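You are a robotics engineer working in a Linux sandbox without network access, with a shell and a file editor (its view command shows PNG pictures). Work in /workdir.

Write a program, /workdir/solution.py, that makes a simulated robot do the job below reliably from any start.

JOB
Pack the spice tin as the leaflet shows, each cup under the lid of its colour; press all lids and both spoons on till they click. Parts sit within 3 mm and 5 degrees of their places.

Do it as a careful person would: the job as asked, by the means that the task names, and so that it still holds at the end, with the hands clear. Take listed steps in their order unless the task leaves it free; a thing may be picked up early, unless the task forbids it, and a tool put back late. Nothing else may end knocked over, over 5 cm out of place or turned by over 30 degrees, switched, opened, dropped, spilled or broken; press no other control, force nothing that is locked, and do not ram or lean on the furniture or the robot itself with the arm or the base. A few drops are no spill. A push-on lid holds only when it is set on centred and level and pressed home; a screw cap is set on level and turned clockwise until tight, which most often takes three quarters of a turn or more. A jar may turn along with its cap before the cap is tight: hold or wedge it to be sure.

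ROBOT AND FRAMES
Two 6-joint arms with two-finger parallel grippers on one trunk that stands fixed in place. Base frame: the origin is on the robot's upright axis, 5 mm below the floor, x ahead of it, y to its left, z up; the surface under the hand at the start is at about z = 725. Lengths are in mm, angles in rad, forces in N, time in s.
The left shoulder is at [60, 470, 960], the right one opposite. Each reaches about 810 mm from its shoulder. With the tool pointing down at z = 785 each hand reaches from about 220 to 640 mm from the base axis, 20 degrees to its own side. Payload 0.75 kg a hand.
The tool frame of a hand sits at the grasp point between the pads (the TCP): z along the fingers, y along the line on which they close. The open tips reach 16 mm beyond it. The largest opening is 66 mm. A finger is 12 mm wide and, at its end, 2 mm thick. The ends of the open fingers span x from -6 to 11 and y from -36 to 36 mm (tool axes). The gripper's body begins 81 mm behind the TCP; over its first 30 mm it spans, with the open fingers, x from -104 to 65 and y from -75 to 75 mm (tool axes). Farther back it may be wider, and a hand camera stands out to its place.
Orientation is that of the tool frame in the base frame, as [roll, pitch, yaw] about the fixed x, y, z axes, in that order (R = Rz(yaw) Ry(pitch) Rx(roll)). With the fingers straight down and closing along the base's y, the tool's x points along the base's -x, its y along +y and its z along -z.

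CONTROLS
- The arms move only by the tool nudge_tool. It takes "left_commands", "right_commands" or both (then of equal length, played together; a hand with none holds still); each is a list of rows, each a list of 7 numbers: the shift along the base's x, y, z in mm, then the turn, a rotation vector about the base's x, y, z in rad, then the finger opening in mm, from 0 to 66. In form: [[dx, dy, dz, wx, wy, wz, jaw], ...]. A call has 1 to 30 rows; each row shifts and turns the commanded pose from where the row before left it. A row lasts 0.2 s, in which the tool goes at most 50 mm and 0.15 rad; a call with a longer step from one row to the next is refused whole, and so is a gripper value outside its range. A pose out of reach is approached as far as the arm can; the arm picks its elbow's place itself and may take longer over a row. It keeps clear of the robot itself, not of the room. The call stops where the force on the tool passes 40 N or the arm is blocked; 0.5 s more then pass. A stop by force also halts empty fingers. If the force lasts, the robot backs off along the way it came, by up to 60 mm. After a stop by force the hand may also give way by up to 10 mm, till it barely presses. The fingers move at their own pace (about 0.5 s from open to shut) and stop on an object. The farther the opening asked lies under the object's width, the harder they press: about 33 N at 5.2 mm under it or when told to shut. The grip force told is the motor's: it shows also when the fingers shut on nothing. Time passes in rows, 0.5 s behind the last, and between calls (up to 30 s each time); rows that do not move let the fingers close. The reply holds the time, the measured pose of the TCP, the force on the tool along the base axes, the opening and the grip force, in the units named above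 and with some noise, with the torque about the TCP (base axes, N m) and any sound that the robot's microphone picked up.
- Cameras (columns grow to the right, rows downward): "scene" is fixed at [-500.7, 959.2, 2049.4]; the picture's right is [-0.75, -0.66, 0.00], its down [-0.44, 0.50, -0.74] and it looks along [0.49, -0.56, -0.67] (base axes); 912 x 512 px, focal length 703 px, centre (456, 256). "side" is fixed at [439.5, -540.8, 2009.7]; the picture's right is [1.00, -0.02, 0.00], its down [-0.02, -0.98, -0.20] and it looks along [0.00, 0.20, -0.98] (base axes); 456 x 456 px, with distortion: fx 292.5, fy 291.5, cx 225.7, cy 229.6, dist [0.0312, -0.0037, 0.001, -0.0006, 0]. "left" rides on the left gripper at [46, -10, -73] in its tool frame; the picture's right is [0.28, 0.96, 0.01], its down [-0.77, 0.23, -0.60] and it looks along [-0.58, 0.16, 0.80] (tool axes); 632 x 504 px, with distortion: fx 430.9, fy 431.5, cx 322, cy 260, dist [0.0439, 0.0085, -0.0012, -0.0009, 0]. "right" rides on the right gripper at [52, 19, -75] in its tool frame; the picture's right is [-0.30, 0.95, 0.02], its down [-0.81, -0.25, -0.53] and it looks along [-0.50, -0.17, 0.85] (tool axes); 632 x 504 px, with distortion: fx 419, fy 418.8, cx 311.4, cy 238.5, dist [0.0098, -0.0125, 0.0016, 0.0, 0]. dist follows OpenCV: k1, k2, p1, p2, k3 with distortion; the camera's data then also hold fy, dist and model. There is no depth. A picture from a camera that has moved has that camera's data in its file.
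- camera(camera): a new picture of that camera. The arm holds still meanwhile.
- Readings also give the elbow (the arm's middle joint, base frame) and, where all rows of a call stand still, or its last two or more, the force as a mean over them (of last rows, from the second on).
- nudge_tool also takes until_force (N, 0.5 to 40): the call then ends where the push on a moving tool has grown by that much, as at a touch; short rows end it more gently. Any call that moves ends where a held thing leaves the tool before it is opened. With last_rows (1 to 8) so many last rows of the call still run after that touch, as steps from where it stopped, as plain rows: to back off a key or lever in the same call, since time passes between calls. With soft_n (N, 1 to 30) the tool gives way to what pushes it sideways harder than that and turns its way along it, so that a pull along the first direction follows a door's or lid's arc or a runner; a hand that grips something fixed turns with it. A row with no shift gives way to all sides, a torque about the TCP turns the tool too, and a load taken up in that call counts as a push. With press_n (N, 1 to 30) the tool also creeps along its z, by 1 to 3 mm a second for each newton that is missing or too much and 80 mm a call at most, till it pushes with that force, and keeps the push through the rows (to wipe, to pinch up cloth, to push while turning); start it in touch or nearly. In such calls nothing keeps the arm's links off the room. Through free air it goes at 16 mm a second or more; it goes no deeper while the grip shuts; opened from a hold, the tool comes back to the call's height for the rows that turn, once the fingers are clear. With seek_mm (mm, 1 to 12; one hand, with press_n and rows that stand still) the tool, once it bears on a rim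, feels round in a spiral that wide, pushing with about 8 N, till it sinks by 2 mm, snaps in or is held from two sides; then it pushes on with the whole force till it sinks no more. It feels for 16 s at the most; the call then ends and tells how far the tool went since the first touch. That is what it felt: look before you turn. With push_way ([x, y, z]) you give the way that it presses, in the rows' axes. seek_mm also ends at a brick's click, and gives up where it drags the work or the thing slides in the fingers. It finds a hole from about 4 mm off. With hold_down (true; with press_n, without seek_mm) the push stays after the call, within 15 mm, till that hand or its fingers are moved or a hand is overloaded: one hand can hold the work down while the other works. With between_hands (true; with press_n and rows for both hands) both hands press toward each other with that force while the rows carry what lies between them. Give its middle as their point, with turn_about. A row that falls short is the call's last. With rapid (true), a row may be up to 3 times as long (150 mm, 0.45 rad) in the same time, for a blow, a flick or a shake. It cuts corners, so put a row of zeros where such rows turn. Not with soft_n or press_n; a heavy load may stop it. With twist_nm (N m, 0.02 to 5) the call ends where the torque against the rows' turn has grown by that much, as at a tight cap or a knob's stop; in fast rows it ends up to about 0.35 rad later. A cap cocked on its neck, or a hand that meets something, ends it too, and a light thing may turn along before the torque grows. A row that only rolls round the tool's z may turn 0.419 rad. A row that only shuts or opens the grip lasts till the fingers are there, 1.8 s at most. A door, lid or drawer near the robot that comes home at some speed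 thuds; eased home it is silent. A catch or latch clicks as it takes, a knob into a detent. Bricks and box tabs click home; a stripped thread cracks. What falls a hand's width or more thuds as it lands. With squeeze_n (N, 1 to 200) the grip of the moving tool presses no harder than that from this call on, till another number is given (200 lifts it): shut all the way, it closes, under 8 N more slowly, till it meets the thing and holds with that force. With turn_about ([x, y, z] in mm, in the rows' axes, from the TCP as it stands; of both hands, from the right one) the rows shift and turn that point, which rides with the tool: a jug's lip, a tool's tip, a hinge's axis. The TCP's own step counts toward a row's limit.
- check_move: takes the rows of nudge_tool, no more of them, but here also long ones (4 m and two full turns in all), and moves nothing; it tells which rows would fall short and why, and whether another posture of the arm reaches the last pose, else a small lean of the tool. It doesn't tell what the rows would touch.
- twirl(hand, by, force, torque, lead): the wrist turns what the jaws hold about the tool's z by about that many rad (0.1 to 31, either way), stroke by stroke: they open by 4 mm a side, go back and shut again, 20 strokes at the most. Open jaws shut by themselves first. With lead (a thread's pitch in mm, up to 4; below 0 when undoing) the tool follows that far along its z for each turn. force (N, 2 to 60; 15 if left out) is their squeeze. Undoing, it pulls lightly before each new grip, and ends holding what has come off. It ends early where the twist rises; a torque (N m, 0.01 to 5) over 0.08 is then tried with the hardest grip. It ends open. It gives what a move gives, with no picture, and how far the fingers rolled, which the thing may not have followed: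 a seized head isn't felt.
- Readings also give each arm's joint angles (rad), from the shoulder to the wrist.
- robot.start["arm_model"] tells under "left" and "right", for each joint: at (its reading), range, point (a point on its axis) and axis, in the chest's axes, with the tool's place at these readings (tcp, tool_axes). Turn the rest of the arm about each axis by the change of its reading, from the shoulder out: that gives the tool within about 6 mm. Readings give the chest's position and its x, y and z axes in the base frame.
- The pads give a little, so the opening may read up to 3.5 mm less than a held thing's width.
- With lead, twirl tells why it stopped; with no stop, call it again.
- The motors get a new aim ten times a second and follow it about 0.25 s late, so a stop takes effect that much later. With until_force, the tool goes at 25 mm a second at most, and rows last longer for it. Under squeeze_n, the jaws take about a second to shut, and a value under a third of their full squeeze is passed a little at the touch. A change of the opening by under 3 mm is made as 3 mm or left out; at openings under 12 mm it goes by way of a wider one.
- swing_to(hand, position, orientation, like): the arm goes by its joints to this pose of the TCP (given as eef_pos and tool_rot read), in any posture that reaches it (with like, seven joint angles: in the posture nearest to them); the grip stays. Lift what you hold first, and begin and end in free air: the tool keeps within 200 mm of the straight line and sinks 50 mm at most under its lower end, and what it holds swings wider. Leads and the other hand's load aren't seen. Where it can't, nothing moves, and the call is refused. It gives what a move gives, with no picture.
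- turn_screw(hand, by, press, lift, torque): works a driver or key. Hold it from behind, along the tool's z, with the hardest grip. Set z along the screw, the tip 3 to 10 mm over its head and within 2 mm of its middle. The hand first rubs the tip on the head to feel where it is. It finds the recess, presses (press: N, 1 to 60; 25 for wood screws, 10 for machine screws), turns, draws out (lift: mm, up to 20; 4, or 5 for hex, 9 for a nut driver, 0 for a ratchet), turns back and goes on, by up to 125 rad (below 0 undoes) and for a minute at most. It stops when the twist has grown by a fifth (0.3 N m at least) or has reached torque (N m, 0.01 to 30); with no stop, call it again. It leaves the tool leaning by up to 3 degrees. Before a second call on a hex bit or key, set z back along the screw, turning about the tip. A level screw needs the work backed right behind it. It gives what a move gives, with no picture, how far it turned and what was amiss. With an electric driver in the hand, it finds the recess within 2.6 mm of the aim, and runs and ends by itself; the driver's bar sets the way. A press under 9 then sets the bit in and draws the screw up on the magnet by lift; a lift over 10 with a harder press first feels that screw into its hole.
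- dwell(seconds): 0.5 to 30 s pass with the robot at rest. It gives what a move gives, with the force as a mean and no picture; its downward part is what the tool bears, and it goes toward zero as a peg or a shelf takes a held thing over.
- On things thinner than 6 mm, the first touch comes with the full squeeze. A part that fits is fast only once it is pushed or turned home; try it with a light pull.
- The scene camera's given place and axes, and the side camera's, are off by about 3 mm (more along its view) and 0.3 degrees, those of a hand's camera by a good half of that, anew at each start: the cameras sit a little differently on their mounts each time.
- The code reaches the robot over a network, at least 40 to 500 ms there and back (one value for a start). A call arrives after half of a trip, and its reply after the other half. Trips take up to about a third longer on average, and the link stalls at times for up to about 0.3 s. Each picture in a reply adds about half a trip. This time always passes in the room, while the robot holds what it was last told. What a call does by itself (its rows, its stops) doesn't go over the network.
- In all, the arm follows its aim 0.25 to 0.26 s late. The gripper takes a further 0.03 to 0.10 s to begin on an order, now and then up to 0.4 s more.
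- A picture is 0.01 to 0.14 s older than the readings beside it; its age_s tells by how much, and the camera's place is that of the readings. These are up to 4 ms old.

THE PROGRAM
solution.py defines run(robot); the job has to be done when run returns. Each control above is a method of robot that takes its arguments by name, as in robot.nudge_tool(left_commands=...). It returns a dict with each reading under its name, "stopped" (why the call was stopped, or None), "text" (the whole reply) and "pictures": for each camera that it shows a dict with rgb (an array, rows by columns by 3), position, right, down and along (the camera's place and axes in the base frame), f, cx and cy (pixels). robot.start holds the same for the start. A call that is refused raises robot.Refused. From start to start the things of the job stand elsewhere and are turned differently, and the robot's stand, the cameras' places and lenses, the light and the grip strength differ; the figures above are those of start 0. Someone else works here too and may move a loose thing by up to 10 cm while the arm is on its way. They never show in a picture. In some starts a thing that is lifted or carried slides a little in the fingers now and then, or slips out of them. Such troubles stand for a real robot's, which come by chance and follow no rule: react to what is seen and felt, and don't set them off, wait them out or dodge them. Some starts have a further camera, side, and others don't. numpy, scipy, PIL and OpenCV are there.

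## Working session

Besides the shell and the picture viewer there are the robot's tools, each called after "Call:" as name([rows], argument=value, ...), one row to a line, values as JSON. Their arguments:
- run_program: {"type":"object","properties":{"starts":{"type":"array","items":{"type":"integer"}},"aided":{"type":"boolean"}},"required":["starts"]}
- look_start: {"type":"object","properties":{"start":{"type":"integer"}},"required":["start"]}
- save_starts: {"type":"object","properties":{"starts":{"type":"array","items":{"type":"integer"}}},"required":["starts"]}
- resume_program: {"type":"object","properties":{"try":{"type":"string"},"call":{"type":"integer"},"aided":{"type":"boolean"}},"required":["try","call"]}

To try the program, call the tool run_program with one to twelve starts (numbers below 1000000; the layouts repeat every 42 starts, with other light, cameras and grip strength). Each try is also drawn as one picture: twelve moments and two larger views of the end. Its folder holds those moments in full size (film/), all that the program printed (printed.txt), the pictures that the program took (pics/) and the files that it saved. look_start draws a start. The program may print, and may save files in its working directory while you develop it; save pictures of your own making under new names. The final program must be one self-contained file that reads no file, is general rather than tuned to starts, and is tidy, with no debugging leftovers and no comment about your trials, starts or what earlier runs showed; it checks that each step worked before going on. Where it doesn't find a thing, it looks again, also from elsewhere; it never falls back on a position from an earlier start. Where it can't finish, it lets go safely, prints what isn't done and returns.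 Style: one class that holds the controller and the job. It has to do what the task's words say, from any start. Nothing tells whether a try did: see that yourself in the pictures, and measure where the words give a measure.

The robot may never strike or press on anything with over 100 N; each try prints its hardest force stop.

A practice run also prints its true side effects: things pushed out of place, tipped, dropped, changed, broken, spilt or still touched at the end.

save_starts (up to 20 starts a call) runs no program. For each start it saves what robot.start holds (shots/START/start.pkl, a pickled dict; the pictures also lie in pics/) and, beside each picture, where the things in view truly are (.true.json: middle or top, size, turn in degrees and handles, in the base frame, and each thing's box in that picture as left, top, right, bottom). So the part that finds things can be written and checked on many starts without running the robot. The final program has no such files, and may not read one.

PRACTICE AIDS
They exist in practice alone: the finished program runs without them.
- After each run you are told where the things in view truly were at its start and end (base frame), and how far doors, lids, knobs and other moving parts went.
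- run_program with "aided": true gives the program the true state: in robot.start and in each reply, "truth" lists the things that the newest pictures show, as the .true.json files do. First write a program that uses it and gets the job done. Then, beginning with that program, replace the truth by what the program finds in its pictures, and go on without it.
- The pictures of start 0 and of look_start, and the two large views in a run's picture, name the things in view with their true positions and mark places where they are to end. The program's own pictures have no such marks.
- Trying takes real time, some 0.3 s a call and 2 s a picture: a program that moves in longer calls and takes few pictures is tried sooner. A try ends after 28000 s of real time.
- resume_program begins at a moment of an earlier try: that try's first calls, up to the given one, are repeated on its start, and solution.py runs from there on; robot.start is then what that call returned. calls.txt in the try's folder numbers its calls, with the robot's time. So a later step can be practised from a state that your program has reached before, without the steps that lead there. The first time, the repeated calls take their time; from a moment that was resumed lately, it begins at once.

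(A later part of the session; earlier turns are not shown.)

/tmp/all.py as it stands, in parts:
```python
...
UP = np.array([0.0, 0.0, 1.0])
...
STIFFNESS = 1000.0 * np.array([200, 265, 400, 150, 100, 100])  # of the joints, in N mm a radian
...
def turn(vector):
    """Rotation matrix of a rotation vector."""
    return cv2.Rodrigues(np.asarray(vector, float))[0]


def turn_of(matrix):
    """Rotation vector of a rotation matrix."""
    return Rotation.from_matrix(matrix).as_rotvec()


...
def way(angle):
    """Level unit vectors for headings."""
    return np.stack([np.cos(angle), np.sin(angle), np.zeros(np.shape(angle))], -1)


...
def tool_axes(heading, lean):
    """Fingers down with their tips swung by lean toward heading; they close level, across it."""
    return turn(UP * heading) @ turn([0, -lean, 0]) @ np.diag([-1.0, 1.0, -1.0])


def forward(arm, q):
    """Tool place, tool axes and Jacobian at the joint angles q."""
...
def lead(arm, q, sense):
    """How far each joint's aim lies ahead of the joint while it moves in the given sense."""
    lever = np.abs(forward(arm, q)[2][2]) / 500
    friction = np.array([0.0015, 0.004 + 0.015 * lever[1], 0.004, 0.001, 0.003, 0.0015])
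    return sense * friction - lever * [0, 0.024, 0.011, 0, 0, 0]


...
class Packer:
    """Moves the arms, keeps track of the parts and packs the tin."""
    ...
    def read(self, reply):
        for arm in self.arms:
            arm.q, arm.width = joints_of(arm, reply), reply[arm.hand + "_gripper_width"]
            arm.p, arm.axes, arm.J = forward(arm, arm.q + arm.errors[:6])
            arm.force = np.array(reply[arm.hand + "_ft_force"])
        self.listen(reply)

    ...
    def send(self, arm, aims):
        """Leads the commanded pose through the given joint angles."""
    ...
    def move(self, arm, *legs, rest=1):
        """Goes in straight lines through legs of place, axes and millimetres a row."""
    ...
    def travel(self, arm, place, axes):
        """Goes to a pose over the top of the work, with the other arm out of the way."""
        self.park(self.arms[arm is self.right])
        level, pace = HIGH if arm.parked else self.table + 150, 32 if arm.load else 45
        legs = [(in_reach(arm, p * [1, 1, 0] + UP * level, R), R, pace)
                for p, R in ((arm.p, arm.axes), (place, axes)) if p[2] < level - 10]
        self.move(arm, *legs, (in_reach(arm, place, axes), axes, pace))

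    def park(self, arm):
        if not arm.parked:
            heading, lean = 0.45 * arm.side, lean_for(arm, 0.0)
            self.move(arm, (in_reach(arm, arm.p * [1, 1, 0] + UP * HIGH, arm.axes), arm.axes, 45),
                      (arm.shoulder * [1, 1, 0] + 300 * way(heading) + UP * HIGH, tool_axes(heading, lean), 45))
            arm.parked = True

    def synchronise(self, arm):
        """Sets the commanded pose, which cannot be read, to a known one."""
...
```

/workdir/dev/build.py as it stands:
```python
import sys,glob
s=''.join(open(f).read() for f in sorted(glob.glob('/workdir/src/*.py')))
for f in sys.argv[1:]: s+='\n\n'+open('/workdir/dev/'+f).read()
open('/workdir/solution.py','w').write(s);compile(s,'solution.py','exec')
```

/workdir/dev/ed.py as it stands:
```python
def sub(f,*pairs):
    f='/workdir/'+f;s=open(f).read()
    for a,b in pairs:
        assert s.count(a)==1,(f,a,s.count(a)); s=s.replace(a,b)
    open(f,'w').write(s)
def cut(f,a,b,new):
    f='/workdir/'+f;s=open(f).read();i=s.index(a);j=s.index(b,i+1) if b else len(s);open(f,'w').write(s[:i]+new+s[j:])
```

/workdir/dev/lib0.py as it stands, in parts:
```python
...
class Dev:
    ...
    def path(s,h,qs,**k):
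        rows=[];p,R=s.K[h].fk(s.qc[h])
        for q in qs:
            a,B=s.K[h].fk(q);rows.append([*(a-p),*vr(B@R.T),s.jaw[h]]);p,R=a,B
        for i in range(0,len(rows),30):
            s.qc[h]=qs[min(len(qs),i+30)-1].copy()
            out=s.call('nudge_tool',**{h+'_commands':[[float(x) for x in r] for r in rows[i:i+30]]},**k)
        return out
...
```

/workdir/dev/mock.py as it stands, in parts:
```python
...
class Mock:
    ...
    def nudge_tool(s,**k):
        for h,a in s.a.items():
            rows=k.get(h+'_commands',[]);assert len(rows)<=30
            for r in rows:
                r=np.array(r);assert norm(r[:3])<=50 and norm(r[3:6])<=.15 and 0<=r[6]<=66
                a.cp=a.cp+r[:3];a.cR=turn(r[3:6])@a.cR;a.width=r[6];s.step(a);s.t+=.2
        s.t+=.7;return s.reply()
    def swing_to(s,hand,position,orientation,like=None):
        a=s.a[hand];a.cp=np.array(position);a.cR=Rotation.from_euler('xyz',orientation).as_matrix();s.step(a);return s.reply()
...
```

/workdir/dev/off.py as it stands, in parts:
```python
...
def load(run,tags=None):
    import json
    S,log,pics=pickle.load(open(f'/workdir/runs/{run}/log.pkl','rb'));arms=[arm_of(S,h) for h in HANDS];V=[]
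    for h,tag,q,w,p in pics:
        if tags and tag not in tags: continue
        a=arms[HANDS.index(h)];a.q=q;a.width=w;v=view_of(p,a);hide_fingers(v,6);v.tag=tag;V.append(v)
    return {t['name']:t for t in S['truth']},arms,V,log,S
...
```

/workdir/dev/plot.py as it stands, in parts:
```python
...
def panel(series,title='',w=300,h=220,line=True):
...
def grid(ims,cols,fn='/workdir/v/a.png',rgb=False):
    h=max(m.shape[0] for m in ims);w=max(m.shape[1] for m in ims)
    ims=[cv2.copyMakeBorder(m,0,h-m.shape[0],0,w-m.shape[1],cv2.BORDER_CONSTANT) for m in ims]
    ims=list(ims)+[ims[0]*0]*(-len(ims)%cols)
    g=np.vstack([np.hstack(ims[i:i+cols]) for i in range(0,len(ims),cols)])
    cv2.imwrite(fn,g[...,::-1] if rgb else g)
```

Call:
run_program(starts=[0,9,12], aided=true)

```text
start 0: the program ran to its end; ended at 550 s after 348 calls; force stops 0; side effects: none; picture: runs/035_start0/film.png
truly, at the start (base frame, mm): round spice tin middle [425.0, -130.0, 754.0], turned 1.0 degrees; salt cup middle [438.0, -470.0, 747.0], turned -66.0 degrees; turmeric cup middle [562.0, -338.0, 747.0], turned -172.0 degrees; mustard cup middle [493.0, -369.0, 747.0], turned -179.0 degrees; chilli cup middle [495.0, -303.0, 747.0], turned 42.0 degrees; cardamom cup middle [529.0, -441.0, 747.0], turned 22.0 degrees; masala cup middle [423.0, -315.0, 747.0], turned -122.0 degrees; cumin cup middle [397.0, -383.0, 747.0], turned 148.0 degrees; white cup lid middle [498.0, 296.0, 739.0], turned 113.0 degrees; yellow cup lid middle [579.0, 277.0, 739.0], turned -145.0 degrees; black cup lid middle [527.0, 230.0, 739.0], turned -134.0 degrees; red cup lid middle [433.0, 237.0, 739.0], turned 148.0 degrees; green cup lid middle [554.0, 338.0, 739.0],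 turned -153.0 degrees; orange cup lid middle [441.0, 376.0, 739.0], turned -38.0 degrees; brown cup lid middle [437.0, 307.0, 739.0], turned 89.0 degrees; glass tin lid middle [479.0, 94.0, 747.0], turned -168.0 degrees
truly, at the end (base frame, mm): round spice tin middle [425.0, -130.0, 754.0], turned 1.0 degrees; salt cup middle [438.0, -470.0, 747.0], turned -66.0 degrees; turmeric cup middle [562.0, -338.0, 747.0], turned -172.0 degrees; mustard cup middle [493.0, -369.0, 747.0], turned -179.0 degrees; chilli cup middle [495.0, -303.0, 747.0], turned 42.0 degrees; cardamom cup middle [529.0, -441.0, 747.0], turned 22.0 degrees; masala cup middle [423.0, -315.0, 747.0], turned -122.0 degrees; cumin cup middle [397.0, -383.0, 747.0], turned 148.0 degrees; white cup lid middle [498.0, 296.0, 739.0], turned 113.0 degrees; yellow cup lid middle [579.0, 277.0, 739.0], turned -145.0 degrees; black cup lid middle [527.0, 230.0, 739.0], turned -134.0 degrees; red cup lid middle [433.0, 237.0, 739.0], turned 148.0 degrees; green cup lid middle [554.0, 338.0, 739.0], turned -153.0 degrees; orange cup lid middle [441.0, 376.0, 739.0], turned -38.0 degrees; brown cup lid middle [437.0, 307.0, 739.0], turned 89.0 degrees; glass tin lid middle [479.0, 94.0, 747.0], turned -168.0 degrees

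start 9: the program ran to its end; ended at 578 s after 348 calls; force stops 0; side effects: none; picture: runs/035_start9/film.png
truly, at the start (base frame, mm): round spice tin middle [514.0, -19.0, 755.0], turned -76.0 degrees; salt cup middle [541.0, -260.0, 748.0], turned -131.0 degrees; turmeric cup middle [497.0, -309.0, 748.0], turned -149.0 degrees; mustard cup middle [616.0, -260.0, 748.0], turned 47.0 degrees; chilli cup middle [470.0, -238.0, 748.0], turned 136.0 degrees; cardamom cup middle [585.0, -328.0, 748.0], turned -97.0 degrees; masala cup middle [596.0, -192.0, 748.0], turned 152.0 degrees; cumin cup middle [526.0, -176.0, 748.0], turned -78.0 degrees; white cup lid middle [541.0, 458.0, 740.0], turned 101.0 degrees; yellow cup lid middle [447.0, 350.0, 740.0], turned 31.0 degrees; black cup lid middle [471.0, 434.0, 740.0], turned 150.0 degrees; red cup lid middle [487.0, 492.0, 740.0], turned -45.0 degrees; green cup lid middle [424.0, 490.0, 740.0], turned -80.0 degrees; orange cup lid middle [413.0, 408.0, 740.0], turned -26.0 degrees; brown cup lid middle [524.0, 384.0, 740.0], turned 147.0 degrees; glass tin lid middle [539.0, 232.0, 748.0], turned 92.0 degrees
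truly, at the end (base frame, mm): round spice tin middle [458.0, -15.0, 755.0], turned -73.0 degrees; salt cup middle [541.0, -260.0, 748.0], turned -131.0 degrees; turmeric cup middle [497.0, -309.0, 748.0], turned -149.0 degrees; mustard cup middle [616.0, -260.0, 748.0], turned 47.0 degrees; chilli cup middle [470.0, -238.0, 748.0], turned 136.0 degrees; cardamom cup middle [585.0, -328.0, 748.0], turned -97.0 degrees; masala cup middle [596.0, -192.0, 748.0], turned 152.0 degrees; cumin cup middle [526.0, -176.0, 748.0], turned -78.0 degrees; white cup lid middle [541.0, 458.0, 740.0], turned 101.0 degrees; yellow cup lid middle [447.0, 350.0, 740.0], turned 31.0 degrees; black cup lid middle [471.0, 434.0, 740.0], turned 150.0 degrees; red cup lid middle [487.0, 492.0, 740.0], turned -45.0 degrees; green cup lid middle [424.0, 490.0, 740.0], turned -80.0 degrees; orange cup lid middle [413.0, 408.0, 740.0], turned -26.0 degrees; brown cup lid middle [524.0, 384.0, 740.0], turned 147.0 degrees; glass tin lid middle [539.0, 232.0, 748.0], turned 92.0 degrees

start 12: the program ran to its end; ended at 564 s after 348 calls; force stops 0; side effects: none; picture: runs/035_start12/film.png
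truly, at the start (base frame, mm): round spice tin middle [523.0, -34.0, 753.0], turned -90.0 degrees; salt cup middle [398.0, -236.0, 745.0], turned -36.0 degrees; turmeric cup middle [475.0, -344.0, 745.0], turned 84.0 degrees; mustard cup middle [493.0, -270.0, 745.0], turned -137.0 degrees; chilli cup middle [550.0, -322.0, 745.0], turned 16.0 degrees; cardamom cup middle [397.0, -328.0, 745.0], turned 65.0 degrees; masala cup middle [562.0, -248.0, 745.0], turned 51.0 degrees; cumin cup middle [474.0, -204.0, 745.0], turned -9.0 degrees; white cup lid middle [584.0, 472.0, 737.0], turned -44.0 degrees; yellow cup lid middle [570.0, 345.0, 737.0], turned 10.0 degrees; black cup lid middle [619.0, 410.0, 737.0], turned -124.0 degrees; red cup lid middle [508.0, 491.0, 737.0], turned -155.0 degrees; green cup lid middle [543.0, 421.0, 737.0], turned -60.0 degrees; orange cup lid middle [498.0, 361.0, 737.0], turned 164.0 degrees; brown cup lid middle [471.0, 425.0, 737.0], turned -48.0 degrees; glass tin lid middle [524.0, 191.0, 745.0], turned -33.0 degrees
truly, at the end (base frame, mm): round spice tin middle [523.0, -34.0, 753.0], turned -90.0 degrees; salt cup middle [398.0, -236.0, 745.0], turned -36.0 degrees; turmeric cup middle [475.0, -344.0, 745.0], turned 84.0 degrees; mustard cup middle [493.0, -270.0, 745.0], turned -137.0 degrees; chilli cup middle [550.0, -322.0, 745.0], turned 16.0 degrees; cardamom cup middle [397.0, -328.0, 745.0], turned 65.0 degrees; masala cup middle [562.0, -248.0, 745.0], turned 51.0 degrees; cumin cup middle [474.0, -204.0, 745.0], turned -9.0 degrees; white cup lid middle [584.0, 472.0, 737.0], turned -44.0 degrees; yellow cup lid middle [570.0, 345.0, 737.0], turned 10.0 degrees; black cup lid middle [619.0, 410.0, 737.0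], turned -124.0 degrees; red cup lid middle [508.0, 491.0, 737.0], turned -155.0 degrees; green cup lid middle [543.0, 421.0, 737.0], turned -60.0 degrees; orange cup lid middle [498.0, 361.0, 737.0], turned 164.0 degrees; brown cup lid middle [471.0, 425.0, 737.0], turned -48.0 degrees; glass tin lid middle [524.0, 191.0, 745.0], turned -33.0 degrees
```

```bash
cd /workdir && cat > dev/a_str.py <<'E'
exec(open('/workdir/dev/off.py').read())
L=sum([pickle.load(open(f,'rb')) for f in sorted(glob.glob('/workdir/runs/%s_*/log.pkl'%sys.argv[1]))],[])
for var in dict.fromkeys(e[2] for e in L):
    E=np.array([e[3] for e in L if e[2]==var]);rms=lambda x:np.sqrt((x**2).mean(0))
    print(str(var).ljust(12),'rad',rms(E[:,:,0]),'tan',rms(E[:,:,1]),'z',rms(E[:,:,2]),'last',E[:,-1,:3].mean(0))
E
python dev/a_str.py 035
```

```text
old          rad [0.89 0.92 0.86 0.55 0.69 1.11] tan [0.54 0.55 0.42 0.7  0.48 0.48] z [1.48 1.   1.88 2.09 2.14 1.36] last [0.25 0.11 0.41]
(6, 0, 3)    rad [1.62 0.67 0.94 1.47 1.04 0.95] tan [0.69 0.87 0.55 0.88 1.01 0.8 ] z [2.15 1.26 1.31 1.63 1.74 1.17] last [0.15 0.38 0.45]
(6, 2, 3)    rad [1.04 0.61 0.92 1.36 0.89 0.97] tan [0.89 0.8  0.68 0.58 0.69 0.97] z [1.97 1.69 1.74 2.09 2.29 1.28] last [0.2  0.13 0.58]
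(6, 2, 6)    rad [1.38 1.22 1.3  1.53 1.26 0.96] tan [0.8  0.79 0.68 0.85 0.81 0.78] z [1.84 1.64 1.88 1.64 1.32 1.23] last [0.32 0.34 0.21]
(10, 2, 3)   rad [2.15 0.95 1.05 0.99 0.91 0.65] tan [0.63 0.61 0.59 0.73 0.69 0.7 ] z [2.56 1.22 1.54 1.26 1.3  0.8 ] last [-0.25  0.25  0.27]
(10, 2, 5)   rad [1.22 1.06 0.86 0.97 0.95 0.99] tan [0.58 0.92 0.65 0.78 0.76 0.77] z [1.4  1.19 1.93 1.24 1.98 1.63] last [ 0.47 -0.13  0.39]
(10, 3, 10)  rad [1.09 1.13 1.47 1.31 0.93 1.23] tan [0.68 0.85 0.89 1.04 1.23 0.85] z [1.34 1.56 1.7  1.48 1.11 1.2 ] last [0.68 0.2  0.3 ]
(16, 3, 8)   rad [1.69 1.31 0.9  1.14 1.03 0.64] tan [1.08 0.62 1.11 0.99 0.96 0.68] z [1.53 1.07 1.13 1.21 0.79 0.89] last [-0.1  -0.12  0.21]
```

```bash
cd /workdir && python -c "
exec(open('/workdir/dev/off.py').read())
L=sum([pickle.load(open(f,'rb')) for f in sorted(glob.glob('/workdir/runs/035_*/log.pkl'))],[])
for var in dict.fromkeys(e[2] for e in L):
    E=np.array([e[3] for e in L if e[2]==var]);lag=E[:,:5,3:9]*1e3
    print(str(var).ljust(12),'sd of lag within',np.sqrt(lag.var(1,ddof=1).mean(0)),'abs sense',abs(E[:,:5,9:]).mean((0,1)))
for e in [e for e in L if e[2]==(10,2,3)][:6]:
    print(e[:3]);print(np.c_[e[3][:,:3],e[3][:,3:9]*1e3].round(1))
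"
```

```text
old          sd of lag within [ 1.98 15.55  7.81  1.59  4.93  2.69] abs sense [0.78 0.94 0.98 0.77 0.97 0.78]
(6, 0, 3)    sd of lag within [2.11 2.72 3.67 2.39 3.94 3.24] abs sense [0.78 1.   1.   0.91 1.   0.92]
(6, 2, 3)    sd of lag within [1.26 3.32 4.54 2.31 4.21 2.84] abs sense [1.   1.   1.   0.83 1.   0.97]
(6, 2, 6)    sd of lag within [1.58 3.12 5.59 2.06 4.4  3.4 ] abs sense [1.   1.   1.   0.75 1.   0.97]
(10, 2, 3)   sd of lag within [1.3  2.66 4.48 1.6  4.14 2.67] abs sense [1.   1.   1.   0.78 1.   0.92]
(10, 2, 5)   sd of lag within [1.43 3.33 5.4  2.35 4.37 3.37] abs sense [1.   1.   1.   0.79 1.   0.99]
(10, 3, 10)  sd of lag within [1.8  4.49 6.43 2.41 4.92 3.8 ] abs sense [1.   1.   1.   0.73 1.   0.94]
(16, 3, 8)   sd of lag within [1.62 3.57 6.14 1.88 4.39 3.29] abs sense [1.   1.   1.   0.81 1.   0.93]
('right', 420, (10, 2, 3))
[[  0.5  -0.1   0.4  -3.9  -1.6  -3.3  -0.1  -3.   -5.8]
 [ -0.1  -1.5  -0.6   0.9  -6.8   2.9  -1.  -11.7   0.2]
 [  1.5  -0.3  -0.2   0.2  -5.9   1.2   0.2  -0.6  -1.7]
 [ -0.8   0.8   0.7  -0.   -3.5   0.2  -2.3  -4.9   2.2]
 [  0.5  -0.1  -0.5  -0.7  -3.4  -2.   -2.2   1.5   4. ]
 [ -0.5   0.2   0.1  -0.4  -3.9  -0.7  -1.9  -4.3   1.1]]
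('right', 530, (10, 2, 3))
[[ 4.2 -0.8  2.4  0.7 -5.2 -1.3 -2.5 -1.3  6.8]
 [-1.5  0.4 -0.1 -0.3 -1.1 -9.  -0.9  0.6  0.9]
 [ 0.8  0.6  0.6 -1.8 -3.8 -1.9  0.4 -4.5 -1.1]
 [-0.3  0.5  1.  -2.9 -1.7 -2.4  0.8 -6.3 -2.7]
 [-0.4 -0.  -1.2 -2.7 -3.8 -3.4  0.6 -5.3 -1.6]
 [ 0.1  0.4 -1.  -3.6 -4.  -7.   0.6  1.4 -1.1]]
('right', 630, (10, 2, 3))
[[ -0.8   1.    2.7  -2.   -3.4  -9.   -3.2   0.4   1.9]
 [ -1.5  -0.8   0.   -0.    0.5 -15.2  -6.1  -1.2   6.5]
 [ -0.8  -1.5  -3.5   1.   -4.1 -17.3  -0.8   1.1   6. ]
 [  1.3   0.8   1.1  -0.4 -10.4  -0.1  -0.6 -12.3   5.9]
 [  0.6   0.7   2.   -1.8  -7.   -0.7   0.9  -8.8   2.9]
 [ -1.5   1.   -0.4  -2.7  -1.4 -13.5  -2.3  -0.3   3.4]]
('left', 420, (10, 2, 3))
[[ 0.6 -1.1 -0.1  0.1 -6.5  2.9  1.5 -2.9 -0.5]
 [-0.2  0.9  1.2  2.3 -3.8  3.1  1.3 -6.2  3.7]
 [-0.4 -0.6 -1.   0.9 -5.1  1.3  1.6 -4.   0.4]
 [-1.6  0.7  0.2  2.5 -1.7 -3.7  2.  -5.1  2.2]
 [ 1.7 -1.1  0.6 -0.1 -3.   0.7  2.  -2.9  2. ]
 [ 0.3  1.5  0.7  3.3 -2.   1.5  2.2 -3.6  4.1]]
('left', 530, (10, 2, 3))
[[  5.    0.4   4.1   2.1  -3.7  -3.4   2.3   1.9  -1. ]
 [ -1.2  -0.2   0.    3.3  -0.1 -10.1  -2.2   3.1   5.7]
 [ -2.3   0.3  -2.1   2.4  -1.7 -13.8   0.5  -1.7   3.3]
 [  1.7  -2.    2.1  -0.7  -0.2  -9.3   0.4   0.6   0.1]
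 [ -0.6   1.9   0.2   3.4   3.2 -15.5  -3.    4.8   4.1]
 [ -0.4  -1.   -0.2   2.    3.  -15.6  -4.1   3.4   1.7]]
('left', 630, (10, 2, 3))
[[ -0.2  -0.5   1.4  -0.1   9.1 -25.3  -3.4   3.5   5.4]
 [ -1.7   0.4  -2.8  -1.2   5.4 -26.    3.5  -1.5  -5. ]
 [  1.3   0.3   1.8   1.1   6.3 -24.2  -3.7   4.4   3.5]
 [ -0.9  -0.5  -3.6  -0.1  -1.7 -19.5  -2.6  -2.1  -1.5]
 [  2.2  -0.4   4.   -1.    2.7 -18.1  -0.6   6.6  -3.2]
 [ -0.7  -0.8   1.3  -3.    7.2 -23.    2.8   6.6  -7.2]]
```

```bash
cd /workdir && cat dev/x_id.py | cut -c1-220; cat > dev/x_str.py <<'E'
import pickle
def run(robot):
    P=Packer(robot);log=[];P.table=720.
    for a in P.arms: P.park(a);P.synchronise(a)
    a=P.right;h=.85;p0=a.shoulder*[1,1,0]+500*way(h)+UP*870;R=tool_axes(h,0)
    P.travel(a,p0,R);P.synchronise(a)
    Z=np.zeros(3)
    for tag,d,n in (('rad',np.r_[way(h)*.25,Z],30),('tan',np.r_[way(h+np.pi/2)*.25,Z],30),('z',np.r_[-UP*.25,Z],30),('yaw',np.r_[Z,UP*.001],30),('pitch',np.r_[Z,way(h+np.pi/2)*.001],30),('still',np.zeros(6),6)):
        for i in range(n):
            r=robot.nudge_tool(right_commands=[list(map(float,d*(40 if i==0 else 1)))+[66]]+[[0]*6+[66]]*4);P.read(r)
            log.append((tag,turn(-UP*h)@(a.p-p0),turn(-UP*h)@turn_of(a.axes@R.T),a.q,a.J.T@np.r_[a.force,1000*np.array(r['right_moment'])]))
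    pickle.dump(log,open('log.pkl','wb'))
E
python dev/build.py x_str.py
```

```text
from scipy.optimize import lsq_linear
def run(robot):
    P=Dev(Spy(robot));P.table=720;L=[];rng=np.random.default_rng(0)
    for a in P.arms: P.park(a);P.synchronise(a)
    x=P.robot.T['round spice tin']['centre'][0]
    a,h,r,lean,sw=(P.left,-.9,600,.3,0) if abs(x-346)<3 else (P.right,.9,450,0.1,1.) if abs(x-425)<3 else (P.right,.9,540,0.1,-1.5)
    R=tool_axes(h+sw,lean);pt=np.array([3,0,28.]);G=a.shoulder*[1,1,0]+r*way(h)+UP*860
    om=(way(h+np.pi/2)+way(h)*(1 if sw>=0 else -1))*.007
    def Jp(): J=a.J.copy();J[:3]+=np.cross(J[3:].T,a.axes@pt).T;return J
    P.travel(a,G+UP*40-R@pt,R)
    for rep in range(6):
      for mode in 'ABC':
        g=G+np.r_[rng.normal(size=2)*4,0]
        R0,R1=(turn(-om*6)@R,turn(-om*3.5)@R) if mode=='C' else (R,R)
        P.move(a,(g+UP*35-R0@pt,R0,20),(g+UP*15-R1@pt,R1,6))
        for k in range(6):
            if k:
                t=g+UP*(15-3*k);J=Jp();miss=np.r_[t-a.p-a.axes@pt,turn_of(R@a.axes.T)];w=np.array([1,1,.5,15,15,15]);lo,hi=np.full(6,-1.),np.full(6,1.)
                if mode=='B': lo[1]=.001
                if mode=='C':
                    n=np.linalg.solve(J,np.r_[0,0,0,om]);m=np.array([.0015,.002,.005,.004,.006,0])*np.sign(n);m=np.where(abs(n)>abs(m),m,n);lo[n>0]=m[n>0];hi[n<0]=m[n<0];lo[5],hi[5]=-1,1
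                s=lsq_linear(J*w[:,None],miss*w,bounds=(lo,hi),method='bvls').x
                P.follow(a,[a.q+s/2,a.q+s])
            e=a.p+a.axes@pt-g-UP*(15-3*k);L.append((mode,k,[e@way(h),e@way(h+np.pi/2),e[2],norm(turn_of(R@a.axes.T))*1e3,a.force@way(h),a.force[2]]))
    for m in 'ABC':
        for ks in ((0,),(1,),(2,3,4,5)):
            D=np.array([e[2] for e in L if e[0]==m and e[1] in ks]);print(m,ks,'mean',' '.join('%.2f'%x for x in D.mean(0)),'| sd',' '.join('%.2f'%x for x in D.std(0)),'| max',' '.join('%.2f'%x for x in abs(D).max(0)))
```

Call:
run_program(starts=[0], aided=true)

```text
start 0: the program ran to its end; ended at 253 s after 162 calls; force stops 0; side effects: none; picture: runs/036_start0/film.png
truly, at the start (base frame, mm): round spice tin middle [425.0, -130.0, 754.0], turned 1.0 degrees; salt cup middle [438.0, -470.0, 747.0], turned -66.0 degrees; turmeric cup middle [562.0, -338.0, 747.0], turned -172.0 degrees; mustard cup middle [493.0, -369.0, 747.0], turned -179.0 degrees; chilli cup middle [495.0, -303.0, 747.0], turned 42.0 degrees; cardamom cup middle [529.0, -441.0, 747.0], turned 22.0 degrees; masala cup middle [423.0, -315.0, 747.0], turned -122.0 degrees; cumin cup middle [397.0, -383.0, 747.0], turned 148.0 degrees; white cup lid middle [498.0, 296.0, 739.0], turned 113.0 degrees; yellow cup lid middle [579.0, 277.0, 739.0], turned -145.0 degrees; black cup lid middle [527.0, 230.0, 739.0], turned -134.0 degrees; red cup lid middle [433.0, 237.0, 739.0], turned 148.0 degrees; green cup lid middle [554.0, 338.0, 739.0], turned -153.0 degrees; orange cup lid middle [441.0, 376.0, 739.0], turned -38.0 degrees; brown cup lid middle [437.0, 307.0, 739.0], turned 89.0 degrees; glass tin lid middle [479.0, 94.0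, 747.0], turned -168.0 degrees
truly, at the end (base frame, mm): round spice tin middle [425.0, -130.0, 754.0], turned 1.0 degrees; salt cup middle [438.0, -470.0, 747.0], turned -66.0 degrees; turmeric cup middle [562.0, -338.0, 747.0], turned -172.0 degrees; mustard cup middle [493.0, -369.0, 747.0], turned -179.0 degrees; chilli cup middle [495.0, -303.0, 747.0], turned 42.0 degrees; cardamom cup middle [529.0, -441.0, 747.0], turned 22.0 degrees; masala cup middle [423.0, -315.0, 747.0], turned -122.0 degrees; cumin cup middle [397.0, -383.0, 747.0], turned 148.0 degrees; white cup lid middle [498.0, 296.0, 739.0], turned 113.0 degrees; yellow cup lid middle [579.0, 277.0, 739.0], turned -145.0 degrees; black cup lid middle [527.0, 230.0, 739.0], turned -134.0 degrees; red cup lid middle [433.0, 237.0, 739.0], turned 148.0 degrees; green cup lid middle [554.0, 338.0, 739.0], turned -153.0 degrees; orange cup lid middle [441.0, 376.0, 739.0], turned -38.0 degrees; brown cup lid middle [437.0, 307.0, 739.0], turned 89.0 degrees; glass tin lid middle [479.0, 94.0, 747.0], turned -168.0 degrees
```

```bash
cd /workdir && cat > dev/a_str2.py <<'E'
exec(open('/workdir/dev/off.py').read())
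L=pickle.load(open(sorted(glob.glob('/workdir/runs/*/log.pkl'))[-1],'rb'));ims=[]
for tag in dict.fromkeys(e[0] for e in L):
    if tag=='still': continue
    E=[e for e in L if e[0]==tag];x=np.arange(len(E))
    for k,nm,s in ((1,'p',1),(2,'rot',1e3),(3,'q',1e3),(4,'tau/K',1e3/STIFFNESS)):
        Y=np.array([e[k] for e in E])*s;ims.append(panel([(x,y-y[0]) for y in Y.T],tag+' '+nm,w=380))
grid(ims,4)
E
python dev/a_str2.py
```

```text
(no output)
```

View /workdir/v/a.png

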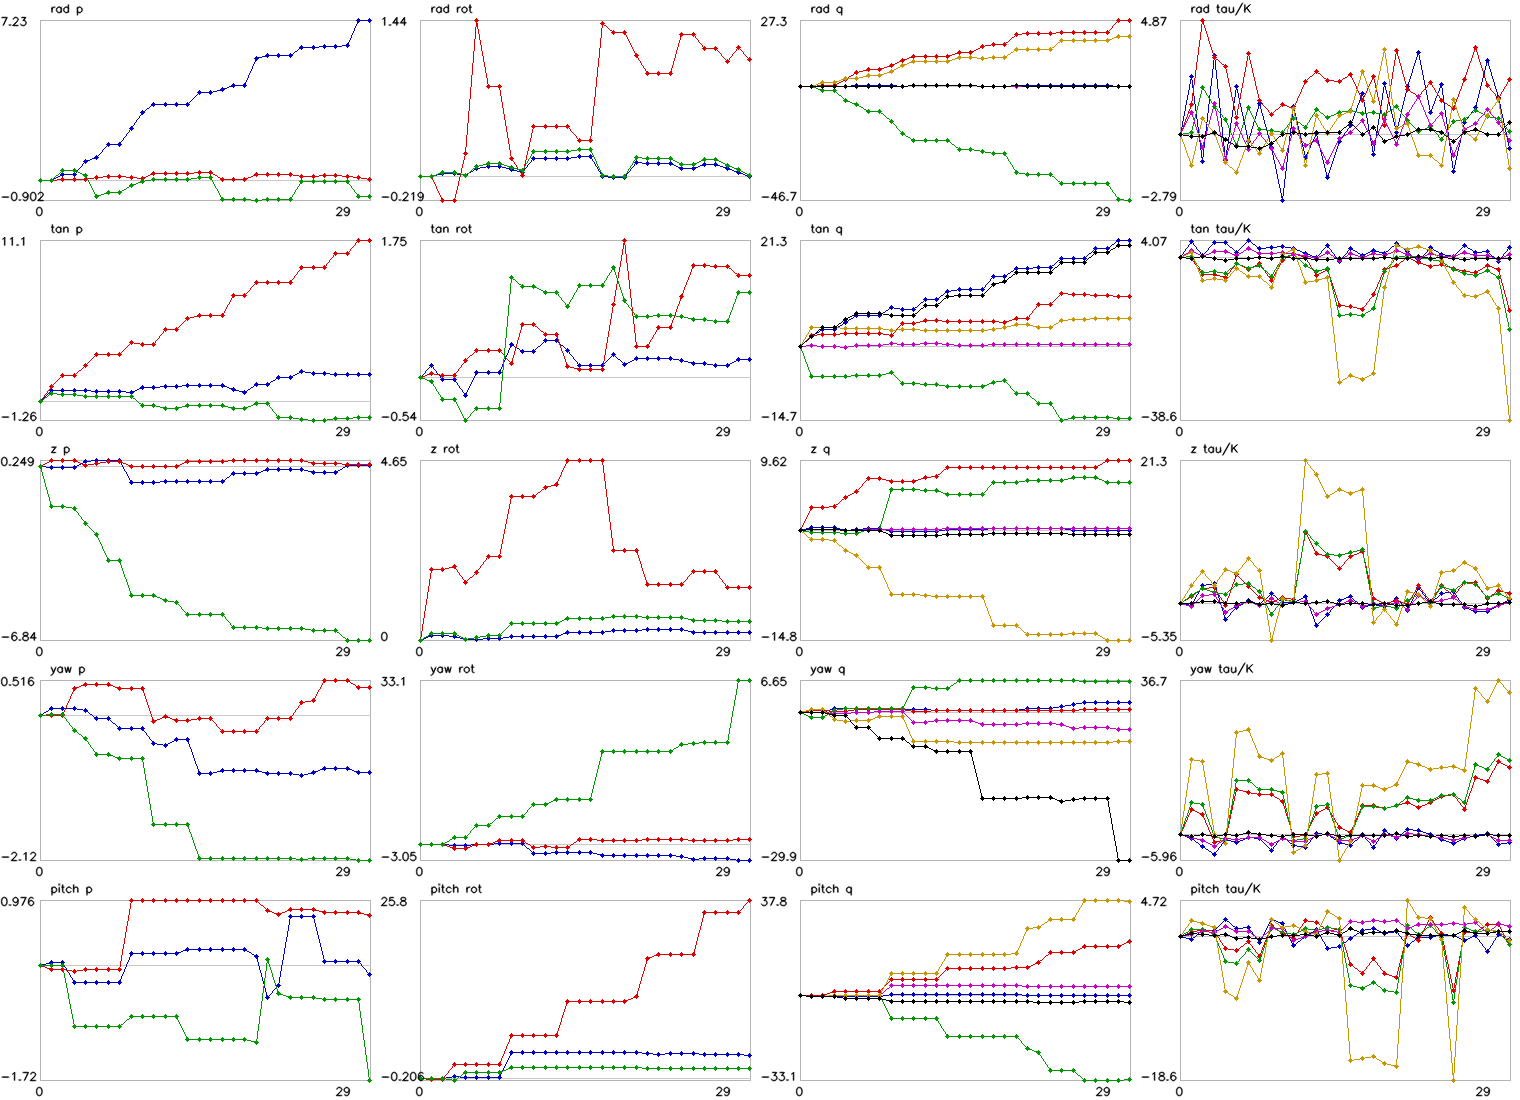

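```bash
cd /workdir && python - <<'E'
exec(open('/workdir/dev/ed.py').read())
sub('dev/x_str.py',("+[[0]*6+[66]]*4)","+[[0,0,0]+list(map(float,a.axes[:,2]*s))+[66] for s in (.04,-.04)]+[[0]*6+[66]]*2)"))
E
python dev/build.py x_str.py
```

```text
(no output)
```

Call:
run_program(starts=[0], aided=true)

```text
start 0: the program ran to its end; ended at 253 s after 162 calls; force stops 0; side effects: none; picture: runs/037_start0/film.png
truly, at the start (base frame, mm): round spice tin middle [425.0, -130.0, 754.0], turned 1.0 degrees; salt cup middle [438.0, -470.0, 747.0], turned -66.0 degrees; turmeric cup middle [562.0, -338.0, 747.0], turned -172.0 degrees; mustard cup middle [493.0, -369.0, 747.0], turned -179.0 degrees; chilli cup middle [495.0, -303.0, 747.0], turned 42.0 degrees; cardamom cup middle [529.0, -441.0, 747.0], turned 22.0 degrees; masala cup middle [423.0, -315.0, 747.0], turned -122.0 degrees; cumin cup middle [397.0, -383.0, 747.0], turned 148.0 degrees; white cup lid middle [498.0, 296.0, 739.0], turned 113.0 degrees; yellow cup lid middle [579.0, 277.0, 739.0], turned -145.0 degrees; black cup lid middle [527.0, 230.0, 739.0], turned -134.0 degrees; red cup lid middle [433.0, 237.0, 739.0], turned 148.0 degrees; green cup lid middle [554.0, 338.0, 739.0], turned -153.0 degrees; orange cup lid middle [441.0, 376.0, 739.0], turned -38.0 degrees; brown cup lid middle [437.0, 307.0, 739.0], turned 89.0 degrees; glass tin lid middle [479.0, 94.0, 747.0], turned -168.0 degrees
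truly, at the end (base frame, mm): round spice tin middle [425.0, -130.0, 754.0], turned 1.0 degrees; salt cup middle [438.0, -470.0, 747.0], turned -66.0 degrees; turmeric cup middle [562.0, -338.0, 747.0], turned -172.0 degrees; mustard cup middle [493.0, -369.0, 747.0], turned -179.0 degrees; chilli cup middle [495.0, -303.0, 747.0], turned 42.0 degrees; cardamom cup middle [529.0, -441.0, 747.0], turned 22.0 degrees; masala cup middle [423.0, -315.0, 747.0], turned -122.0 degrees; cumin cup middle [397.0, -383.0, 747.0], turned 148.0 degrees; white cup lid middle [498.0, 296.0, 739.0], turned 113.0 degrees; yellow cup lid middle [579.0, 277.0, 739.0], turned -145.0 degrees; black cup lid middle [527.0, 230.0, 739.0], turned -134.0 degrees; red cup lid middle [433.0, 237.0, 739.0], turned 148.0 degrees; green cup lid middle [554.0, 338.0, 739.0], turned -153.0 degrees; orange cup lid middle [441.0, 376.0, 739.0], turned -38.0 degrees; brown cup lid middle [437.0, 307.0, 739.0], turned 89.0 degrees; glass tin lid middle [479.0, 94.0, 747.0], turned -168.0 degrees
```

```bash
cd /workdir && python dev/a_str2.py
```

```text
(no output)
```

View /workdir/v/a.png

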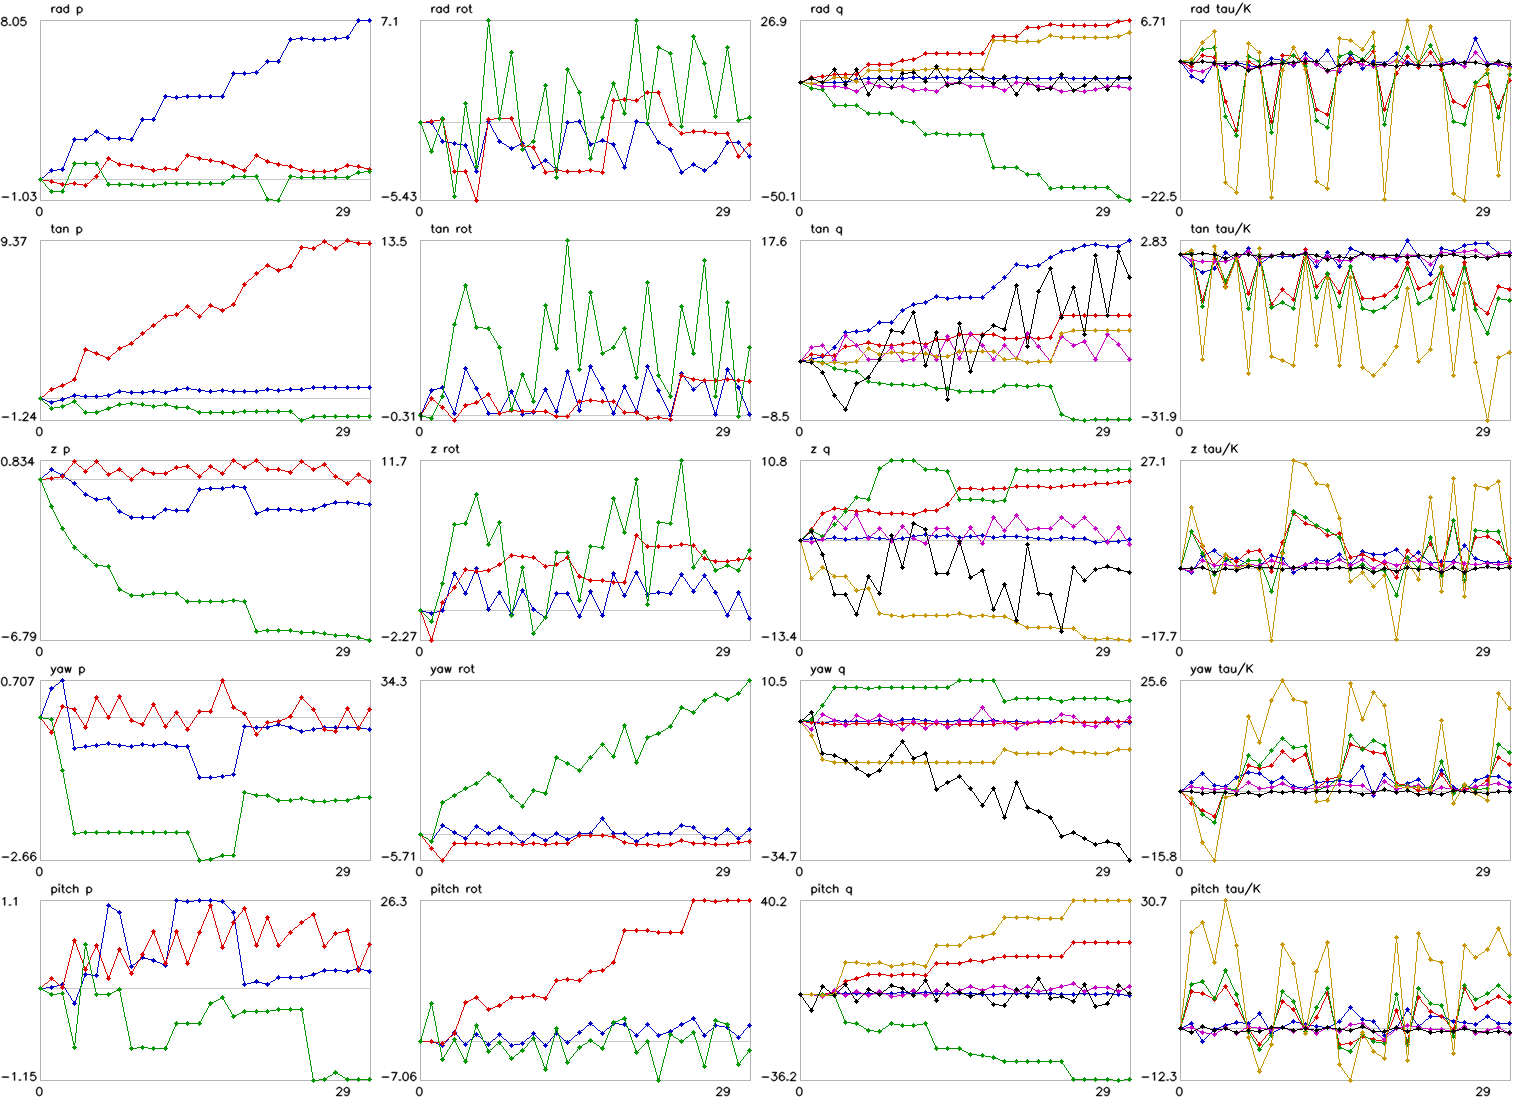

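```bash
cd /workdir && cat > dev/x_str.py <<'E'
import pickle
def run(robot):
    P=Packer(robot);log=[];P.table=720.
    for a in P.arms: P.park(a);P.synchronise(a)
    a=P.right;h=.85;p0=a.shoulder*[1,1,0]+500*way(h)+UP*870;R=tool_axes(h,0)
    P.travel(a,p0,R);P.synchronise(a)
    Z=np.zeros(3);aim=a.aim
    for tag,d,n in (('rad',np.r_[way(h)*.25,Z],30),('tan',np.r_[way(h+np.pi/2)*.25,Z],30),('z',np.r_[-UP*.25,Z],30),('yaw',np.r_[Z,UP*.001],30),('pitch',np.r_[Z,way(h+np.pi/2)*.001],30),('still',np.zeros(6),6)):
        for i in range(n):
            aim=aim+np.linalg.solve(forward(a,aim)[2],d*(40 if i==0 else 1));p,Q,_=forward(a,aim)
            r=robot.swing_to(hand=a.hand,position=p.tolist(),like=np.insert(aim,2,0).tolist(),orientation=Rotation.from_matrix(Q).as_euler("xyz").tolist());P.read(r)
            log.append((tag,turn(-UP*h)@(a.p-p0),turn(-UP*h)@turn_of(a.axes@R.T),a.q,(aim-a.q)*STIFFNESS))
    pickle.dump(log,open('log.pkl','wb'))
E
python dev/build.py x_str.py
```

```text
(no output)
```

Call:
run_program(starts=[0], aided=true)

```text
start 0: the program ran to its end; ended at 128 s after 162 calls; force stops 0; side effects: none; picture: runs/038_start0/film.png
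truly, at the start (base frame, mm): round spice tin middle [425.0, -130.0, 754.0], turned 1.0 degrees; salt cup middle [438.0, -470.0, 747.0], turned -66.0 degrees; turmeric cup middle [562.0, -338.0, 747.0], turned -172.0 degrees; mustard cup middle [493.0, -369.0, 747.0], turned -179.0 degrees; chilli cup middle [495.0, -303.0, 747.0], turned 42.0 degrees; cardamom cup middle [529.0, -441.0, 747.0], turned 22.0 degrees; masala cup middle [423.0, -315.0, 747.0], turned -122.0 degrees; cumin cup middle [397.0, -383.0, 747.0], turned 148.0 degrees; white cup lid middle [498.0, 296.0, 739.0], turned 113.0 degrees; yellow cup lid middle [579.0, 277.0, 739.0], turned -145.0 degrees; black cup lid middle [527.0, 230.0, 739.0], turned -134.0 degrees; red cup lid middle [433.0, 237.0, 739.0], turned 148.0 degrees; green cup lid middle [554.0, 338.0, 739.0], turned -153.0 degrees; orange cup lid middle [441.0, 376.0, 739.0], turned -38.0 degrees; brown cup lid middle [437.0, 307.0, 739.0], turned 89.0 degrees; glass tin lid middle [479.0, 94.0, 747.0], turned -168.0 degrees
truly, at the end (base frame, mm): round spice tin middle [425.0, -130.0, 754.0], turned 1.0 degrees; salt cup middle [438.0, -470.0, 747.0], turned -66.0 degrees; turmeric cup middle [562.0, -338.0, 747.0], turned -172.0 degrees; mustard cup middle [493.0, -369.0, 747.0], turned -179.0 degrees; chilli cup middle [495.0, -303.0, 747.0], turned 42.0 degrees; cardamom cup middle [529.0, -441.0, 747.0], turned 22.0 degrees; masala cup middle [423.0, -315.0, 747.0], turned -122.0 degrees; cumin cup middle [397.0, -383.0, 747.0], turned 148.0 degrees; white cup lid middle [498.0, 296.0, 739.0], turned 113.0 degrees; yellow cup lid middle [579.0, 277.0, 739.0], turned -145.0 degrees; black cup lid middle [527.0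, 230.0, 739.0], turned -134.0 degrees; red cup lid middle [433.0, 237.0, 739.0], turned 148.0 degrees; green cup lid middle [554.0, 338.0, 739.0], turned -153.0 degrees; orange cup lid middle [441.0, 376.0, 739.0], turned -38.0 degrees; brown cup lid middle [437.0, 307.0, 739.0], turned 89.0 degrees; glass tin lid middle [479.0, 94.0, 747.0], turned -168.0 degrees
```

```bash
cd /workdir && python dev/a_str2.py
```

```text
(no output)
```

View /workdir/v/a.png

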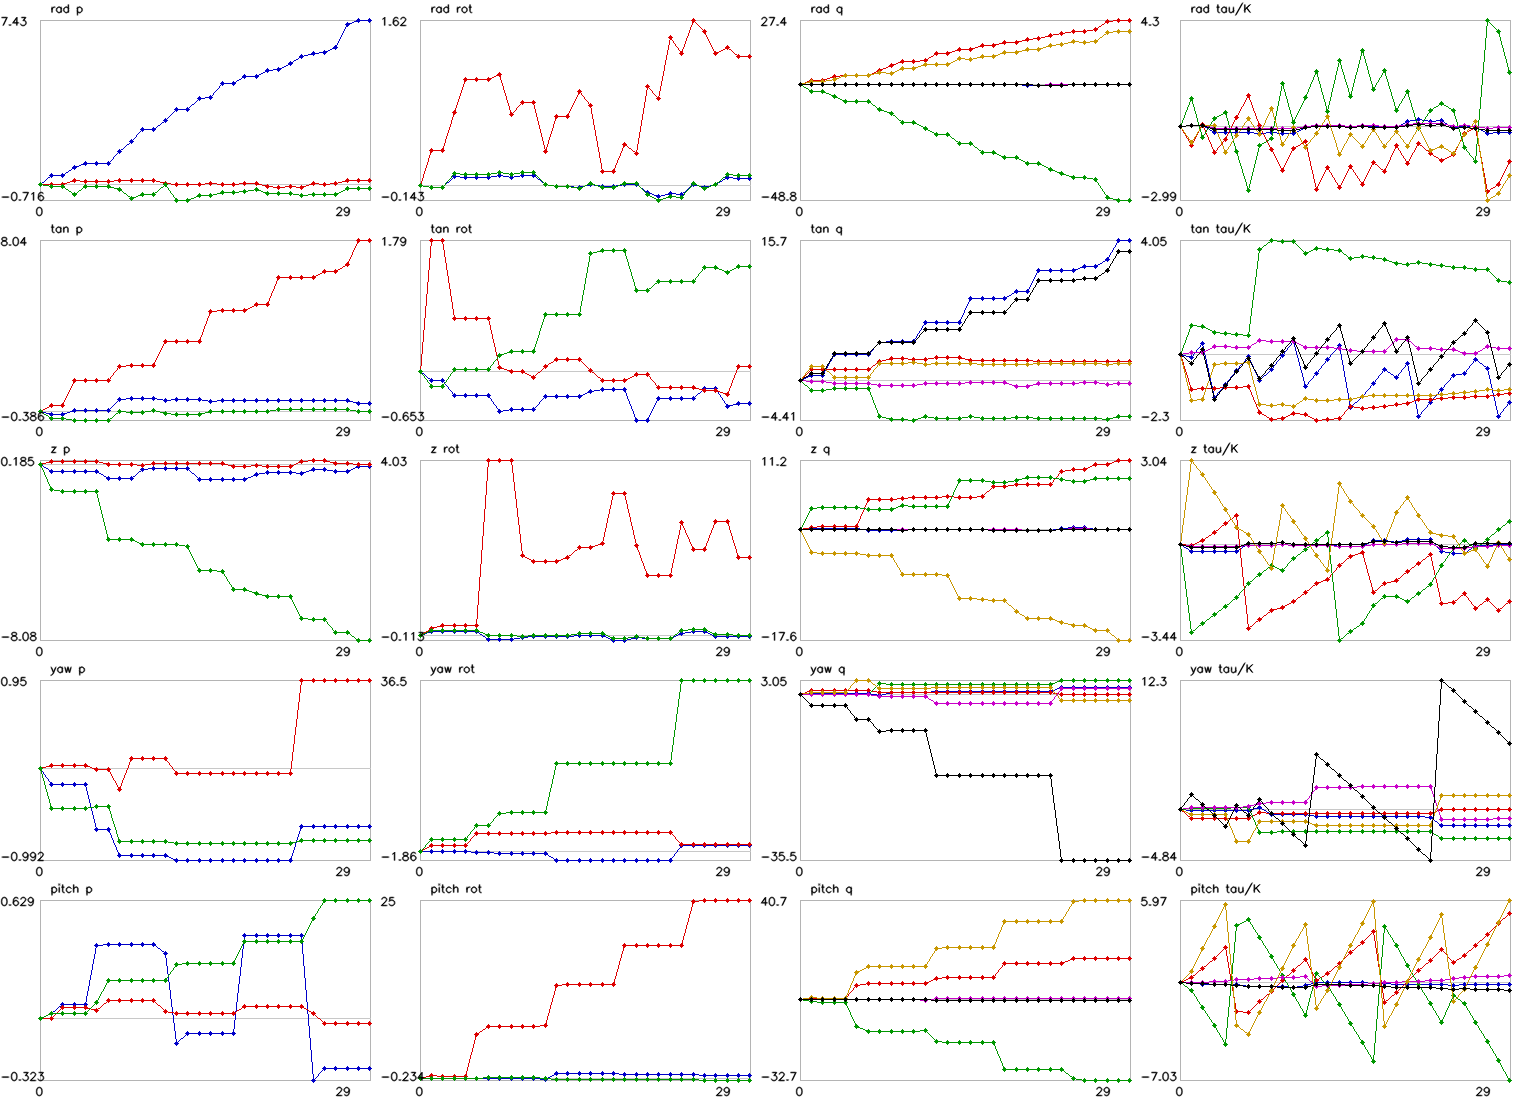

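```bash
cd /workdir && cat > dev/x_str.py <<'E'
import pickle
class Q(Packer):
    mode=''
    def follow(self, arm, path, rest=1):
        if not hasattr(arm,'spare'): arm.spare,arm.doubt=np.zeros(6),3.
        aims, q = [], arm.q
        gain=1 if 'o' in self.mode else arm.doubt/(1+arm.doubt)
        spare = arm.spare+gain*(arm.aim - q - lead(arm, q, arm.sense)-arm.spare)
        arm.doubt=gain+0.1+np.abs(path[-1]-q)[:3].max()/0.06
        if 'm' in self.mode: spare[[0,3,5]]=0;arm.sense[[0,3,5]]=0
        q0=q
        for goal in path:
            if 'f' in self.mode: arm.sense[[0,3,5]]*=.7
            arm.sense = np.clip(arm.sense + (goal - q) / (0.0008 if 'm' not in self.mode else np.array([.0015,.0008,.0008,.003,.0008,.003])), -1, 1)
            arm.spare = spare * np.exp(-np.abs(goal - q0) / 0.25)
            aims.append(goal + lead(arm, goal, arm.sense) + arm.spare)
            q = goal
        self.send(arm, aims + aims[-1:] * rest)
def run(robot):
    P=Q(robot);log=[];rng=np.random.default_rng(int(robot.start['left_eef_pos'][0]*10));P.table=720.
    for a in P.arms: P.park(a);P.synchronise(a)
    for a in P.arms:
        for r,lean in ((420,0),(530,0.1),(630,.42)):
            h=a.side*rng.uniform(.8,.95);p0=a.shoulder*[1,1,0]+r*way(h)+UP*855;R=tool_axes(h,lean)
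            P.travel(a,p0+UP*20,R);P.synchronise(a)
            for var in (('',8,0,3),('',8,2,3),('m',8,0,3),('mf',8,0,3),('m',6,0,1),('m',0,0,2),('m',0,0,.7),('',0,0,.7)):
                P.mode,b,w,pace=var
                p=p0+np.r_[rng.uniform(-12,12,2),0];P.move(a,(p+UP*25,R,15),(p+UP*10,R,6));E=[]
                for i in range(6):
                    t=p-UP*(6*(i==5) if b else 3*i-4);s=way(h+np.pi/2)*w
                    if b: P.move(a,*[(p+UP*b+s,R,12)]*(w>0),(p+UP*b,R,12),(t,R,pace+.01))
                    else: P.move(a,(t,R,pace))
                    E.append(np.r_[turn(-UP*h)@(a.p-t),a.aim-a.q,a.sense])
                log.append((a.hand,r,var,np.array(E)))
        P.park(a)
    pickle.dump(log,open('log.pkl','wb'))
E
python dev/build.py x_str.py
```

```text
(no output)
```

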